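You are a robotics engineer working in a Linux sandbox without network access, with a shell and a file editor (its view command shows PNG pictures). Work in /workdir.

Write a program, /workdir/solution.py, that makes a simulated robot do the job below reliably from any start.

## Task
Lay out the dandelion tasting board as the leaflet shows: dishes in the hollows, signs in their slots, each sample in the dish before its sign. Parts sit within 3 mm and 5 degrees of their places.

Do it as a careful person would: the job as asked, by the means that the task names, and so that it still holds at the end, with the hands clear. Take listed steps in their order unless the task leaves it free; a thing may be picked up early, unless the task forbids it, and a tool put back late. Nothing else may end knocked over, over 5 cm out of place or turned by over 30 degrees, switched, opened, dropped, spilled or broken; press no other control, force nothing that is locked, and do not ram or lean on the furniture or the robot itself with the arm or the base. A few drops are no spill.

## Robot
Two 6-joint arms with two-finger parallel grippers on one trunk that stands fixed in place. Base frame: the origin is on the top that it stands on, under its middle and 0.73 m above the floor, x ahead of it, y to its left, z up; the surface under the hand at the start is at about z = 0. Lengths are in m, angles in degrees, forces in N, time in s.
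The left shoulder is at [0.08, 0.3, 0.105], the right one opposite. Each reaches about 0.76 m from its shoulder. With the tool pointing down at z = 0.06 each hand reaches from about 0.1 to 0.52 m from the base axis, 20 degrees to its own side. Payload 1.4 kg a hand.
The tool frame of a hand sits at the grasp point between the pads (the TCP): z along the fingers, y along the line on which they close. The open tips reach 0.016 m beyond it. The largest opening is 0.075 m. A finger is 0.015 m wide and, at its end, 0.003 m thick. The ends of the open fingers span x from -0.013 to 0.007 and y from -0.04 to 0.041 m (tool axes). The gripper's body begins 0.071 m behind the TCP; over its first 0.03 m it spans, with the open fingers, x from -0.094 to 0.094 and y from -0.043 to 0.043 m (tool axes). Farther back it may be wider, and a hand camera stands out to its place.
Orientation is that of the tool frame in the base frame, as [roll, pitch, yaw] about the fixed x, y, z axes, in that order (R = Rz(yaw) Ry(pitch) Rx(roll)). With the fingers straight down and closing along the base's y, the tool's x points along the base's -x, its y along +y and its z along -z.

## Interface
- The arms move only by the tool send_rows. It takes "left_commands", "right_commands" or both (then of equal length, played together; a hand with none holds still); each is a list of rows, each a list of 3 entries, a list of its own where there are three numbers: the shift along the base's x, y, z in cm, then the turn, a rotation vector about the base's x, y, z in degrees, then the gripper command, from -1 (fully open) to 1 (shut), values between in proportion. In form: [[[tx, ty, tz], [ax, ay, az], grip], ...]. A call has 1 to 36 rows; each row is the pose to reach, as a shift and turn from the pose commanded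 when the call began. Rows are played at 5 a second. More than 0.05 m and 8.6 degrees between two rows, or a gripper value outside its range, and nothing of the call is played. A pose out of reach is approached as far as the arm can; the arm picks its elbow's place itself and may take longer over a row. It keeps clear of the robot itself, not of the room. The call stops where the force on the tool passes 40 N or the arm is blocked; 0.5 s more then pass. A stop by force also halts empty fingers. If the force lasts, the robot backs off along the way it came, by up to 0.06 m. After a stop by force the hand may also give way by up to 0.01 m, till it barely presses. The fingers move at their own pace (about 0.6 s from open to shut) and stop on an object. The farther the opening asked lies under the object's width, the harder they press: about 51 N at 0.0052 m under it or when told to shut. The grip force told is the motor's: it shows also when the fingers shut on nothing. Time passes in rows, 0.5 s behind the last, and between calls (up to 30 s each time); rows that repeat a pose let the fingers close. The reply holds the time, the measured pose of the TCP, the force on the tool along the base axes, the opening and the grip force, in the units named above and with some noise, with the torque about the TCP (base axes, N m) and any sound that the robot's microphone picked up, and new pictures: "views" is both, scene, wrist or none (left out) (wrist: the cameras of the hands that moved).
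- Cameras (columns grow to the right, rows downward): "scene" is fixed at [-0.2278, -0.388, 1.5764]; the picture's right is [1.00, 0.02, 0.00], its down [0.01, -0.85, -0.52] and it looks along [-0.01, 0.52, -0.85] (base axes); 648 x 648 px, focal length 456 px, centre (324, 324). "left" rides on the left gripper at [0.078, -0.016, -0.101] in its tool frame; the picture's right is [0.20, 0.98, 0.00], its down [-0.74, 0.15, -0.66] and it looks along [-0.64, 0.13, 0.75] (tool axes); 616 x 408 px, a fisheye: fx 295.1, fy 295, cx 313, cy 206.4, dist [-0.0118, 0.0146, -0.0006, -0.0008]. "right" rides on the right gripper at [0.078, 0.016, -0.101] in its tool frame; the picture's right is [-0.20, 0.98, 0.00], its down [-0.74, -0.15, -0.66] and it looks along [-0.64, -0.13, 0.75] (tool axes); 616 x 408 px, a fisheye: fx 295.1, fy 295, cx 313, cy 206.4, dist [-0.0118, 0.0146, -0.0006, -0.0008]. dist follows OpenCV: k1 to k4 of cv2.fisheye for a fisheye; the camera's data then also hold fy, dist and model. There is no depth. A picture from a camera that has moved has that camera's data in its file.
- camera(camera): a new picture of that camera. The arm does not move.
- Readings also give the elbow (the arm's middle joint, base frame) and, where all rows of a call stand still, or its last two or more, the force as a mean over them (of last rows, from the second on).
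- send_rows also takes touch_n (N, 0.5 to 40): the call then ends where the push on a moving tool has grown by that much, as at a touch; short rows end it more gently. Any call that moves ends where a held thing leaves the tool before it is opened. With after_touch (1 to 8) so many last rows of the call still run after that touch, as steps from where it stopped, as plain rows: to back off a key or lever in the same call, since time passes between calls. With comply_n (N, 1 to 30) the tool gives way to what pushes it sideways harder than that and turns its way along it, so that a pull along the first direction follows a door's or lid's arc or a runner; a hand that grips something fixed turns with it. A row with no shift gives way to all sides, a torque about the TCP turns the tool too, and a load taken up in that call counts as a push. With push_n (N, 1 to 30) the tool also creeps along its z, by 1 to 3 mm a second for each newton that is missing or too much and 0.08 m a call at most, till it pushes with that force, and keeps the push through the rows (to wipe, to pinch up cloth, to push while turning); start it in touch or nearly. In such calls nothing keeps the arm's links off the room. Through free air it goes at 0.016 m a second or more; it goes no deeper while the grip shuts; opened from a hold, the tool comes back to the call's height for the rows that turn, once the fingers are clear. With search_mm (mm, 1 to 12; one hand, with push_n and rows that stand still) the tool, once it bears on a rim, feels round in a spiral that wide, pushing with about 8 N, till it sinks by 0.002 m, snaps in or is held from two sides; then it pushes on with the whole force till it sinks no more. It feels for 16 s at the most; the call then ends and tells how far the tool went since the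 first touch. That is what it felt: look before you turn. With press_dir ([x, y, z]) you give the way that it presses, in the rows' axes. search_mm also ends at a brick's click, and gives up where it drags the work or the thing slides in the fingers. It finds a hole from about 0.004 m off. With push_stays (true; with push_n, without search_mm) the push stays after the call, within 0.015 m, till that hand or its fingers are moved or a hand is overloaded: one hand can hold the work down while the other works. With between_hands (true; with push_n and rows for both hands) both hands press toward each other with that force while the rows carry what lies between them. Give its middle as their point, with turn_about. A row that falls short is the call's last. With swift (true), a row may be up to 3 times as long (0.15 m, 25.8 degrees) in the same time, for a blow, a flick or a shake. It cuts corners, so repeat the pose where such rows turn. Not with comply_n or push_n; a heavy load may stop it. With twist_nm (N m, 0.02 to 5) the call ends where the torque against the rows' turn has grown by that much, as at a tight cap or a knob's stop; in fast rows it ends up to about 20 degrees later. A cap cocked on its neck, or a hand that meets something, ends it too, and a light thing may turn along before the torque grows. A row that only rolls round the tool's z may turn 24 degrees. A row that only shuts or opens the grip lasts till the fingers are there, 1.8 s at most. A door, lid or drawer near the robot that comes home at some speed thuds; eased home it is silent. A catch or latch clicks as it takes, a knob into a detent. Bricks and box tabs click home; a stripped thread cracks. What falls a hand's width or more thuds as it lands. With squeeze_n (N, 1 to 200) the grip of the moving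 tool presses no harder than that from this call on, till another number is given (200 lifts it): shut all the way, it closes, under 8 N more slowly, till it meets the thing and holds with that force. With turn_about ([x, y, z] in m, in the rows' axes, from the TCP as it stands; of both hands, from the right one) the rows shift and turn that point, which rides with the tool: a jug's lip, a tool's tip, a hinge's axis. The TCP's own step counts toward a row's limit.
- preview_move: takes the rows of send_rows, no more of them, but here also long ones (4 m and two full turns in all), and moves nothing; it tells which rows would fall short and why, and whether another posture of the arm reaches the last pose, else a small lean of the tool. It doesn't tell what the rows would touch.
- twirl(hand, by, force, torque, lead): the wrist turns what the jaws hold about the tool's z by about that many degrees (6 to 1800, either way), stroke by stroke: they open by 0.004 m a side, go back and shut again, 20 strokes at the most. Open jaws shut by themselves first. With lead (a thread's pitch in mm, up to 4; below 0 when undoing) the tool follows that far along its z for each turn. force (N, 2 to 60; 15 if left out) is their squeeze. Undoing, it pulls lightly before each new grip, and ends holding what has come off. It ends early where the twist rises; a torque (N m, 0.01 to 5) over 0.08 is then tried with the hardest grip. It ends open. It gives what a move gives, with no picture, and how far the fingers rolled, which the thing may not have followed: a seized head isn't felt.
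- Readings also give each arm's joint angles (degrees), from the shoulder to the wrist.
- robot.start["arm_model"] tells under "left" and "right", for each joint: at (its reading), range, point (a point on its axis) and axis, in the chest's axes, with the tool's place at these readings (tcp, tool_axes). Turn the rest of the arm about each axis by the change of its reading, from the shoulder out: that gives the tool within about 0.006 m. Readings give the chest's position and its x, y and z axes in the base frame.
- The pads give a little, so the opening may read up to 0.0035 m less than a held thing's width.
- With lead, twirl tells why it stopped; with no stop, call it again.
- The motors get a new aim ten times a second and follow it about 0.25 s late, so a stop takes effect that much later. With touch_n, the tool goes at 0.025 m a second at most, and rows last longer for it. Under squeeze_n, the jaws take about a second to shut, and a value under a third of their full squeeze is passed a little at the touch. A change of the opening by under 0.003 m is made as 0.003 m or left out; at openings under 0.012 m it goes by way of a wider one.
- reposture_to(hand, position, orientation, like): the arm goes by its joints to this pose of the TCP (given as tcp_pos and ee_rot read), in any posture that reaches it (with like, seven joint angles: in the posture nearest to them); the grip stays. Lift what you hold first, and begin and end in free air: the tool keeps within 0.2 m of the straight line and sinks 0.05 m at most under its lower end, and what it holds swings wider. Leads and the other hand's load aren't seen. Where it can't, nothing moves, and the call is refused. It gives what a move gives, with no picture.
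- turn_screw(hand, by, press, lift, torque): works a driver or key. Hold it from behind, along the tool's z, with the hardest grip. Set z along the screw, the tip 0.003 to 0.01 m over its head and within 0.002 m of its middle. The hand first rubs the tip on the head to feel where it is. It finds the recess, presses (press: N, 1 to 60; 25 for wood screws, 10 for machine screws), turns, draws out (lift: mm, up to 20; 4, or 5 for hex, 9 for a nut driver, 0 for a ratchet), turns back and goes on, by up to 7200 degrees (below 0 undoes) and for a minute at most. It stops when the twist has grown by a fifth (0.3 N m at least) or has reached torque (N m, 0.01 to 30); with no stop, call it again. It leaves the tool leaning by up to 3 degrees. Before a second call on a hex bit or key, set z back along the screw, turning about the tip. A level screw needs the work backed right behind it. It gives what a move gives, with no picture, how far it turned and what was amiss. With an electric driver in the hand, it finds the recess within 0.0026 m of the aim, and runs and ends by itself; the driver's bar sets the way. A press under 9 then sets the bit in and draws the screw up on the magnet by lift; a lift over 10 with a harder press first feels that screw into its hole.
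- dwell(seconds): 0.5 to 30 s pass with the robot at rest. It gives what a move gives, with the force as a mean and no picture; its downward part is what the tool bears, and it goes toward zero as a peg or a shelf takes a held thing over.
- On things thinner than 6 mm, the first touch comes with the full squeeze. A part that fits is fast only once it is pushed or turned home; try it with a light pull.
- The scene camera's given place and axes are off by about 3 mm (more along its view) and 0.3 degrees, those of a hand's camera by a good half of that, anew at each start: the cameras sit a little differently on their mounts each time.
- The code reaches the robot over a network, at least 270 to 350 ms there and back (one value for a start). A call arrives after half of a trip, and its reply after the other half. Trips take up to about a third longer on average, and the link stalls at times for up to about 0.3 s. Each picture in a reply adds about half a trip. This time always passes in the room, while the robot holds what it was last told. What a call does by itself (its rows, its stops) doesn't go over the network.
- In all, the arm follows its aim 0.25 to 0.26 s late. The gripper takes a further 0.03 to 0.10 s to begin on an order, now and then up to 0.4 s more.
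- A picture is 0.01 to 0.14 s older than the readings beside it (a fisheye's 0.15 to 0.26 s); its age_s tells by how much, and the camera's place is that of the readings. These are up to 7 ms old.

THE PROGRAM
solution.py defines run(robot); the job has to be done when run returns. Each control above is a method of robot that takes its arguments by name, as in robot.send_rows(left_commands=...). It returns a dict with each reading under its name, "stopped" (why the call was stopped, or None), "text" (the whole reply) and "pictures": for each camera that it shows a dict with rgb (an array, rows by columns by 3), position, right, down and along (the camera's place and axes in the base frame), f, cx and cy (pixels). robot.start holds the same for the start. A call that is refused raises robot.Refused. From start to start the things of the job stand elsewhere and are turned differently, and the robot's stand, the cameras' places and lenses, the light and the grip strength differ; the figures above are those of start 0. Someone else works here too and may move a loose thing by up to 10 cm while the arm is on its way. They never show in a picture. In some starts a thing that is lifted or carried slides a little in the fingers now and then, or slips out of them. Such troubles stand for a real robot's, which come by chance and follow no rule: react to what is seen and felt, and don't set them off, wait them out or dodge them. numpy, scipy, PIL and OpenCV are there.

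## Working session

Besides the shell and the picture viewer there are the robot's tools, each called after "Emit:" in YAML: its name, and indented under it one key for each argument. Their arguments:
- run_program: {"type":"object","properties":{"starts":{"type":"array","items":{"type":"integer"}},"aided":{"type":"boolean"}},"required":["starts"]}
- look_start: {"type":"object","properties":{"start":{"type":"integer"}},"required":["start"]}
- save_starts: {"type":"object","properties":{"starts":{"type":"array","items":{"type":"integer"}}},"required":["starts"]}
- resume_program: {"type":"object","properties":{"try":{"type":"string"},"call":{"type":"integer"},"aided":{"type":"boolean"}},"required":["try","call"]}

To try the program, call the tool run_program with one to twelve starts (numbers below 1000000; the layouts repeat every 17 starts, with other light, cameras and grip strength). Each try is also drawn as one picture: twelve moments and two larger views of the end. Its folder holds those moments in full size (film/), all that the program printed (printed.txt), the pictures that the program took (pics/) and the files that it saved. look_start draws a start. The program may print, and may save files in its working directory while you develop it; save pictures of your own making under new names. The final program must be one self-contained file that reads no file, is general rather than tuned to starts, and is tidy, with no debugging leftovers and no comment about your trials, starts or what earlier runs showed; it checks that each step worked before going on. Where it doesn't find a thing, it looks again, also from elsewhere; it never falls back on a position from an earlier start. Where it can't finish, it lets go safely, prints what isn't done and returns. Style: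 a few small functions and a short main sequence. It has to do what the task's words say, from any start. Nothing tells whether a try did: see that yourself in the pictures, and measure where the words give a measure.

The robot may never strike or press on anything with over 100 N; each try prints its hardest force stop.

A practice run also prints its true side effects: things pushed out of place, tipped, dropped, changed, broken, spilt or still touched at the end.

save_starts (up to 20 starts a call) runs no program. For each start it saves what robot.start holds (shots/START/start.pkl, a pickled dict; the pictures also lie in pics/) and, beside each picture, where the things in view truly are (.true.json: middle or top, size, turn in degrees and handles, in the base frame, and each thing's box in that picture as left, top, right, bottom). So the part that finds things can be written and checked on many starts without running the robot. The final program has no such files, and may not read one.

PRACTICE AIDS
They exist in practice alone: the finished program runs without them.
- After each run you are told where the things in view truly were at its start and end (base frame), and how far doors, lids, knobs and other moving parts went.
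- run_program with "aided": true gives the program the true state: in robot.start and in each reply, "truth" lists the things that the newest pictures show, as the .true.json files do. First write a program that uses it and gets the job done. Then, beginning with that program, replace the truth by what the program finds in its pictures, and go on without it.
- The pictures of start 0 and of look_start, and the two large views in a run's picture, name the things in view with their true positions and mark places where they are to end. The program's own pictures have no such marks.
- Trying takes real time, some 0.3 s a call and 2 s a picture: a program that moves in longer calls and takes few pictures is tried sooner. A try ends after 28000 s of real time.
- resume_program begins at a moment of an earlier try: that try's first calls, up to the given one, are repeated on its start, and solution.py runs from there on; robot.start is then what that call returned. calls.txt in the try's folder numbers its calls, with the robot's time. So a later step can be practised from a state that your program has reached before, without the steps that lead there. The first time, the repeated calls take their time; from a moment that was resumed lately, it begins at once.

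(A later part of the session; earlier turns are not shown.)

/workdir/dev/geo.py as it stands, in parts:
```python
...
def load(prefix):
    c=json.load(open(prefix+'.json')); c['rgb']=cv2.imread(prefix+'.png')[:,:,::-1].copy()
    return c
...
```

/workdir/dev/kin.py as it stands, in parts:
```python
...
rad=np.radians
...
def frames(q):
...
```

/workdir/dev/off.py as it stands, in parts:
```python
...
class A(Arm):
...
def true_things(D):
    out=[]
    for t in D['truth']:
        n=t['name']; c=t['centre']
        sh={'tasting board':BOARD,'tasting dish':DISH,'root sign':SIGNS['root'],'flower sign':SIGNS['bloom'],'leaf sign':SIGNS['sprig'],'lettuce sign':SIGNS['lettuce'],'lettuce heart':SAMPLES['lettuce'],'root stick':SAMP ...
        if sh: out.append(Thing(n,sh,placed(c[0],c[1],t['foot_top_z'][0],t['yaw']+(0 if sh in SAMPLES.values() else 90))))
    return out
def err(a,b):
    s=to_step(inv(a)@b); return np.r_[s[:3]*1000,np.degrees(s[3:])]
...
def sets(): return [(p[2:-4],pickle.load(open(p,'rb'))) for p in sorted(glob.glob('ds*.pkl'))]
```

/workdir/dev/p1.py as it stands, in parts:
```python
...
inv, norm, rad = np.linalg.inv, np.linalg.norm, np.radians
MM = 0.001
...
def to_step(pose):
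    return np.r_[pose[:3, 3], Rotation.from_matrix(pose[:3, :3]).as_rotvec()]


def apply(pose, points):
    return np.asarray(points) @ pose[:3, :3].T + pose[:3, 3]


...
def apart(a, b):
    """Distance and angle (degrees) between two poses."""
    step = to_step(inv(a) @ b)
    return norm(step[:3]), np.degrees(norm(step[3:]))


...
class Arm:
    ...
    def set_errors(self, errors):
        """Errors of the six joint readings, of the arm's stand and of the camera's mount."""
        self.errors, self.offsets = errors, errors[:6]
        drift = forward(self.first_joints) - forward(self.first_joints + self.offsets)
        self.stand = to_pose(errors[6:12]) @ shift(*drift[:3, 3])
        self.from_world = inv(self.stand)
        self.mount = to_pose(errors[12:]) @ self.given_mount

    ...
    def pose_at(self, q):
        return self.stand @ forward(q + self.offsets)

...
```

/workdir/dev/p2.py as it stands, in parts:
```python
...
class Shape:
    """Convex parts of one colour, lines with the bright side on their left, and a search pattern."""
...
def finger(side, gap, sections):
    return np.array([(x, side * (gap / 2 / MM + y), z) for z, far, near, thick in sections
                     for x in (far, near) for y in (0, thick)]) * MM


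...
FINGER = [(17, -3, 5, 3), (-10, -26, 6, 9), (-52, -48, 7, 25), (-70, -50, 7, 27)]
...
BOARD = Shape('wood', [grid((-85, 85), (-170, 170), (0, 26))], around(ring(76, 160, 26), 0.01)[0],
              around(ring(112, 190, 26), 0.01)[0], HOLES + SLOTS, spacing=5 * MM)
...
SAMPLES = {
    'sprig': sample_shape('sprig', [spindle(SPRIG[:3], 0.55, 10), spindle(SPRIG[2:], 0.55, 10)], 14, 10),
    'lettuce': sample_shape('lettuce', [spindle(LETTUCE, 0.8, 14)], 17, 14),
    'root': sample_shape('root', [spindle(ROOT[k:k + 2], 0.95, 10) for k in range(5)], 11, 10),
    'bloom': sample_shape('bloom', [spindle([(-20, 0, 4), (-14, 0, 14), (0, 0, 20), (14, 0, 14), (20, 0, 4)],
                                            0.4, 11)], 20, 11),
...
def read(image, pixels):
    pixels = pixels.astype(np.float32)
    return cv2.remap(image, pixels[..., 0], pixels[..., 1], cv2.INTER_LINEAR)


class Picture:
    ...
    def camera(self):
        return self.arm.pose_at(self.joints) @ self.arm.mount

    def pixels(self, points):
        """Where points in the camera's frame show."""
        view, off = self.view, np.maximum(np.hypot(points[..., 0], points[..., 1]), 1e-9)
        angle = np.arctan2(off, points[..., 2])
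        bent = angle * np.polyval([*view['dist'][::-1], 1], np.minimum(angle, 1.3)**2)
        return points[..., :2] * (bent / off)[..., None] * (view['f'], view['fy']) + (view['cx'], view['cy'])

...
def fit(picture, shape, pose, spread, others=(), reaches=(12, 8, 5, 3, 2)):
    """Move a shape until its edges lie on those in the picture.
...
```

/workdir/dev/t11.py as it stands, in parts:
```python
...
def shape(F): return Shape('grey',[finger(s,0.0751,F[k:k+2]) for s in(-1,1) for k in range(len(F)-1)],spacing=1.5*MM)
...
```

View /workdir/dev/m.png

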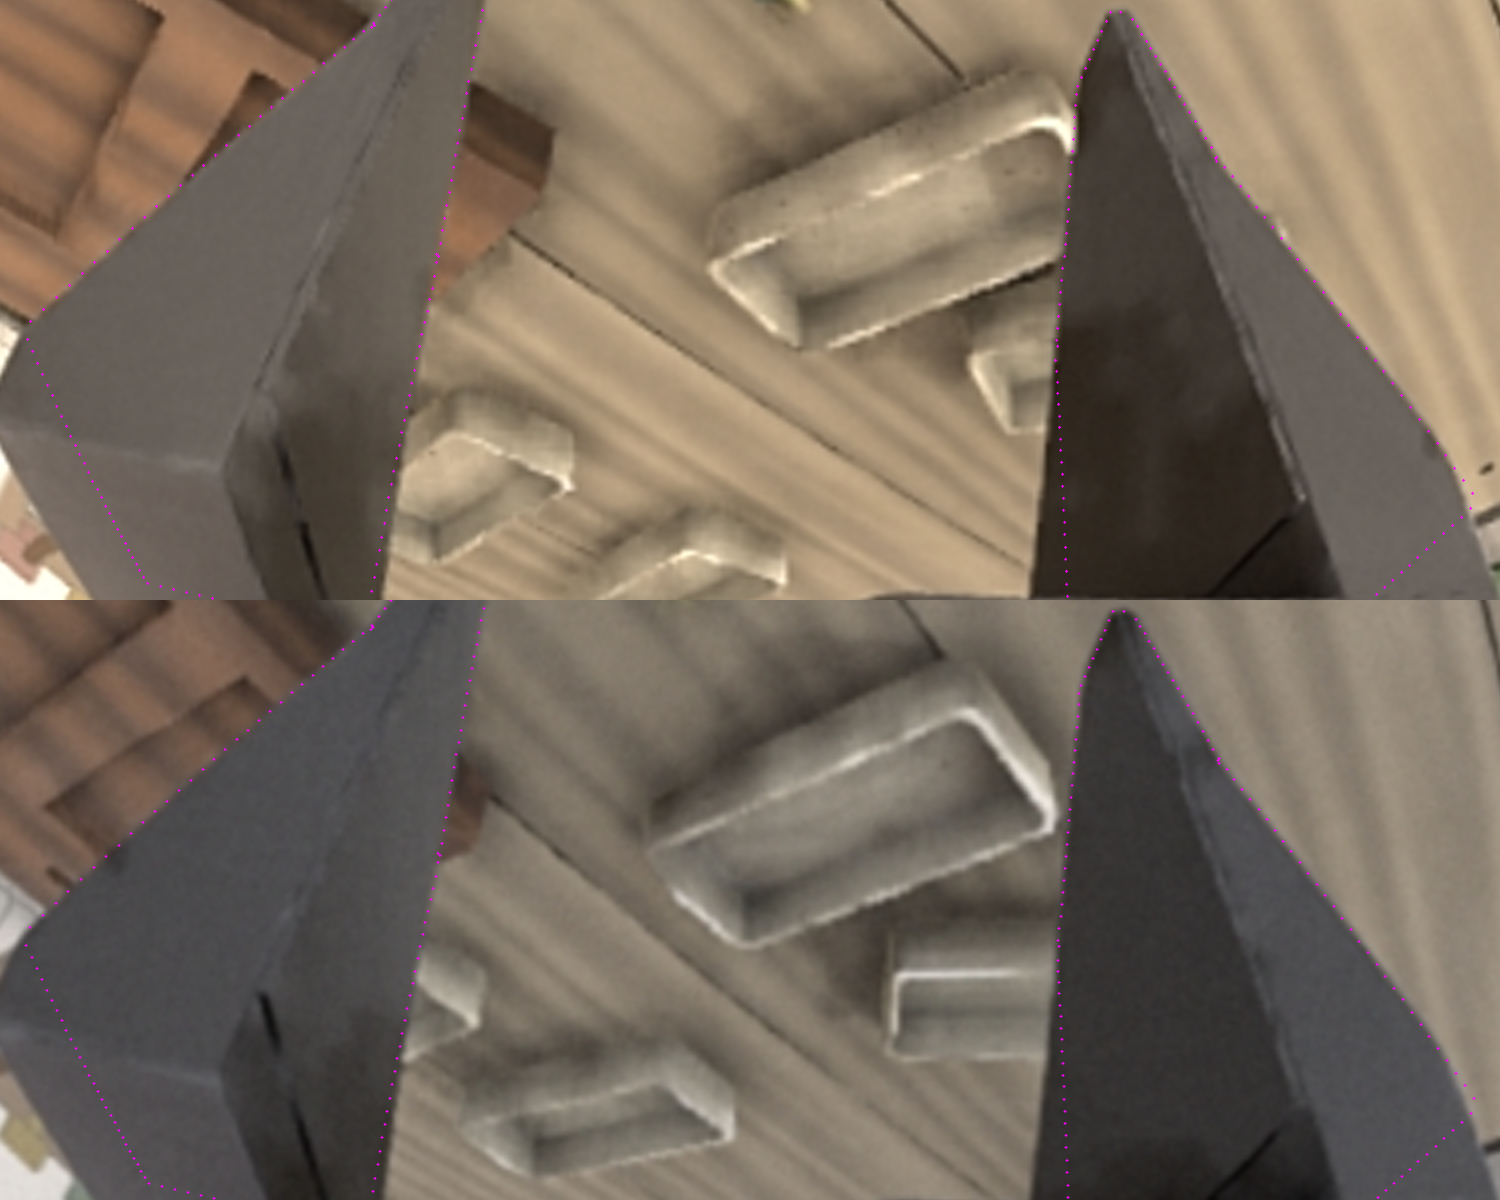

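```bash
cd /workdir/dev; sed -i 's/^FINGER = .*/FINGER = [(16, -7, 6, 2.5), (-11, -27, 7, 6.5), (-53, -42, 6.5, 24.5), (-70, -48, 7, 27)]/' p2.py
cat > t12.py <<'E'
exec(open('/workdir/dev/off.py').read())
sh=Shape('grey',[finger(s,0.0751,FINGER[k:k+2]) for s in(-1,1) for k in range(2)],spacing=1.5*MM)
OUT=[]
for name,D in sets():
    a=A(D,False); E=[]
    for s in D['shots'][:5]:
        p=a.pic(s); p.free[:]=1; p.free[262:]=0; T=a.pose_at(p.joints); E.append(err(T,fit(p,sh,T,(3,3,3,.05,.05,.05)).pose))
    m=-np.median(E,0)[:3]*MM
    a=A(D); T=true_things(D); obs=[]
    for s in D['shots']:
        pic=a.pic(s); cam=pic.camera()
        for t in T:
            if t.shape in SAMPLES.values(): continue
            u=pic.pixels(apply(inv(cam)@t.pose,[0,0,t.shape.high[2]*.6]))
            if not(50<u[0]<570 and 20<u[1]<260) or apart(cam,t.pose)[0]>.36: continue
            f=fit(pic,t.shape,t.pose,(4,4,3,1,1,2),[o for o in T if o is not t],(6,4,3,2))
            if f.support>.75 and f.count>(200 if t.shape is BOARD else 100): obs.append((s['q'],inv(cam)@f.pose,t.pose,f.information,t.shape is BOARD,s['tag']))
    OUT.append((name,{k:D[k] for k in('first','mount','errors')},m,obs)); print(name,m*1000,len(obs))
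pickle.dump(OUT,open('obs.pkl','wb'))
E
python3 t12.py
cat > t13.py <<'E'
exec(open('/workdir/dev/off.py').read())
import kin
OUT=pickle.load(open('obs.pkl','rb'))
def levers(q):
    F=kin.frames(q); hand=F[5]@[0.01,0,0.05,1]; ax=[None,F[1][:3,1],F[2][:3,1],F[3][:3,1],-F[4][:3,0],-F[5][:3,2]]; L=np.zeros(6)
    for j in range(1,6):
        pts=[(hand[:3],1.)]+[(F[k][:3,3],w) for k,w in((2,1.),(3,.9),(4,.4)) if k>j]
        L[j]=sum(w*np.cross(p-F[j][:3,3],[0,0,-1])@ax[j] for p,w in pts)
    return L
sig=np.r_[rad([.5,1,1,3,2,2]),[.003]*3,rad([.3,.5,.3]),[.0004]*3,rad([.2,.2,.2])]
def run(mode,only_board=False):
    X=[];R=[];RB=[]
    for name,D,m,obs in OUT:
        a=A(D); L=[levers(o[0]) for o in obs]; L0=levers(D['first'])
        W=[np.linalg.cholesky(inv(inv(o[3]/2+np.eye(6)*1e-3)+np.diag(np.r_[[5e-4]*3,rad([.1,.1,.15 if o[4] else .4])]**2))).T for o in obs]
        x0=np.zeros(28); x0[12:15]=m; s=np.r_[sig,rad([3,5,10,10,10])*('c' in mode)+1e-9,rad([.01,.01,.5,.5,.5])*('b' in mode)+1e-9]
        if 'm' in mode: s[14]=.004
        def E(x):
            a.set_errors(x[:18]); return [to_step(inv(o[1])@inv(a.pose_at(o[0]+np.r_[0,x[18:23]]*(l-L0)+np.r_[0,x[23:]]*np.tanh(l/.01))@a.mount)@o[2]) for o,l in zip(obs,L)]
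        use=[k for k,o in enumerate(obs) if o[4] or not only_board]
        r=least_squares(lambda z:np.r_[np.ravel([w@e for k,(w,e) in enumerate(zip(W,E(x0+z*s))) if k in use]),z],np.zeros(28),loss='soft_l1',max_nfev=15); x=x0+r.x*s; X.append(x); R.append(r.cost)
    X=np.array(X); X[:,:6]=np.degrees(X[:,:6]); X[:,18:]=np.degrees(X[:,18:]); X[:,9:12]=np.degrees(X[:,9:12]); X[:,15:18]=np.degrees(X[:,15:18]); X[:,6:9]*=1000; X[:,12:15]*=1000
    print(mode,'cost',np.round(R)); print('  mean',X.mean(0)); print('  sd  ',X.std(0))
for mode in('-','m','c','b','cb'): run(mode)
E
time python3 t13.py
```

```text
0 [ 0.26 -0.85  1.35] 34
11 [-0.34  0.06  0.13] 31
12 [ 1.41 -1.08  0.83] 35
15 [-0.39 -0.12  0.1 ] 38
2 [-2.1   1.28  0.91] 42
20 [ 1.93 -1.83 -0.58] 40
5 [-2.05  1.66  1.48] 39
8 [ 2.26 -1.44  1.72] 44
9 [ 1.32 -0.21  2.25] 33
- cost [44. 44. 57. 51. 53. 67. 46. 51. 54.]
  mean [ 0.09  0.81 -0.77  1.14  0.54  0.58  1.23 -1.39 -5.06 -0.   -0.85 -0.09  0.7  -0.15 -1.33 -0.11 -0.18 -0.03  0.    0.    0.    0.    0.    0.    0.    0.    0.    0.  ]
  sd   [0.28 0.32 0.4  1.96 1.49 2.35 0.85 4.13 2.7  0.14 0.34 0.08 1.44 1.13 0.98 0.1  0.09 0.03 0.   0.   0.   0.   0.   0.   0.   0.   0.   0.  ]
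m cost [34. 34. 49. 44. 45. 58. 38. 41. 43.]
  mean [ 0.06  0.74 -0.27  0.7   0.56  0.56  1.33 -1.31 -8.52 -0.02 -0.84 -0.08  0.4  -0.2  -5.02 -0.08 -0.18 -0.02  0.    0.    0.    0.    0.   -0.    0.    0.    0.    0.  ]
  sd   [0.29 0.31 0.32 1.88 1.51 2.35 0.9  4.21 2.82 0.15 0.35 0.07 1.46 1.13 0.93 0.09 0.08 0.03 0.   0.   0.   0.   0.   0.   0.   0.   0.   0.  ]
c cost [33. 33. 47. 39. 43. 51. 32. 38. 41.]
  mean [ 0.08  0.51  0.02  0.4   0.55  0.56  1.23 -1.36 -2.78 -0.02 -0.81 -0.08  0.63 -0.16  0.74 -0.09  0.01 -0.02  0.38  0.94  4.48 18.93  0.    0.    0.    0.    0.    0.  ]
  sd   [0.3  0.28 0.31 1.72 1.48 2.34 0.84 4.23 2.3  0.13 0.32 0.08 1.48 1.15 0.84 0.1  0.07 0.03 0.04 0.42 1.21 6.13 0.03 0.   0.   0.   0.   0.  ]
b cost [39. 33. 47. 45. 49. 54. 36. 42. 43.]
  mean [ 0.07  0.76  0.26  0.11  0.54  0.56  1.41 -1.22 -3.3  -0.01 -0.89 -0.08  1.03 -0.22  0.52 -0.09 -0.1  -0.02  0.   -0.   -0.    0.   -0.    0.    0.    0.17  0.28  0.  ]
  sd   [0.28 0.29 0.4  1.54 1.45 2.36 0.87 4.13 2.25 0.14 0.33 0.08 1.49 1.13 0.89 0.09 0.09 0.03 0.   0.   0.   0.   0.   0.   0.   0.04 0.08 0.01]
cb cost [32. 30. 45. 38. 42. 49. 30. 37. 39.]
  mean [ 0.07  0.51  0.24  0.19  0.55  0.56  1.22 -1.33 -2.73 -0.02 -0.82 -0.08  0.69 -0.18  0.78 -0.09  0.03 -0.02  0.37  1.06  3.1   1.85  0.01  0.    0.    0.05  0.27  0.  ]
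  sd   [0.3  0.28 0.35 1.57 1.47 2.34 0.82 4.22 2.27 0.13 0.31 0.08 1.49 1.15 0.84 0.1  0.07 0.03 0.04 0.4  1.04 0.65 0.03 0.   0.   0.05 0.07 0.01]
real	1m13.163s
user	1m13.031s
sys	0m0.068s
```

```bash
cd /workdir/dev; ls ../runs/008_start0/pics | head -5; head -5 ../runs/008_start0/calls.txt | cut -c1-200; df -h /workdir | tail -1; du -sh ../runs
python3 - <<'E'
exec(open('/workdir/dev/off.py').read())
for name,D in sets()[:4]:
    a=A(D); t=[t for t in D['truth'] if t['name']=='mill hopper'][0]; o=[]
    for s in D['shots'][6:9]:
        p=a.pic(s); u=p.pixels(apply(inv(p.camera()),np.array(t['centre']))).astype(int)
        w=p.tint[u[1]-12:u[1]+12,u[0]-12:u[0]+12].reshape(-1,2); w=w[w[:,0]>.45]
        if len(w)>30: o.append(np.percentile(w,[10,50,90],axis=0).T)
    print(name,*o)
E
```

```text
000_left.json
000_left.png
000_right.json
000_right.png
000_scene.json
1 5.3 s send_rows
2 6.5 s send_rows
3 9.1 s send_rows
4 10.3 s send_rows
5 12.8 s send_rows
/dev/vda        252G  2.4G   79G   3% /
543M	../runs
0 [[ 0.74  0.82  0.95]
 [-0.23 -0.2  -0.17]] [[ 0.64  0.8   0.91]
 [-0.22 -0.19 -0.16]]
11 [[ 0.71  0.82  0.88]
 [-0.24 -0.19 -0.11]] [[ 0.69  0.81  0.92]
 [-0.25 -0.2  -0.15]]
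12 [[ 0.65  0.79  0.87]
 [-0.21 -0.17 -0.09]] [[ 0.62  0.78  1.  ]
 [-0.24 -0.19 -0.15]]
15 [[ 0.56  0.77  0.83]
 [-0.19 -0.16 -0.12]] [[ 0.8   0.86  0.91]
 [-0.22 -0.17 -0.11]] [[ 0.65  0.82  0.92]
 [-0.25 -0.21 -0.15]]
```

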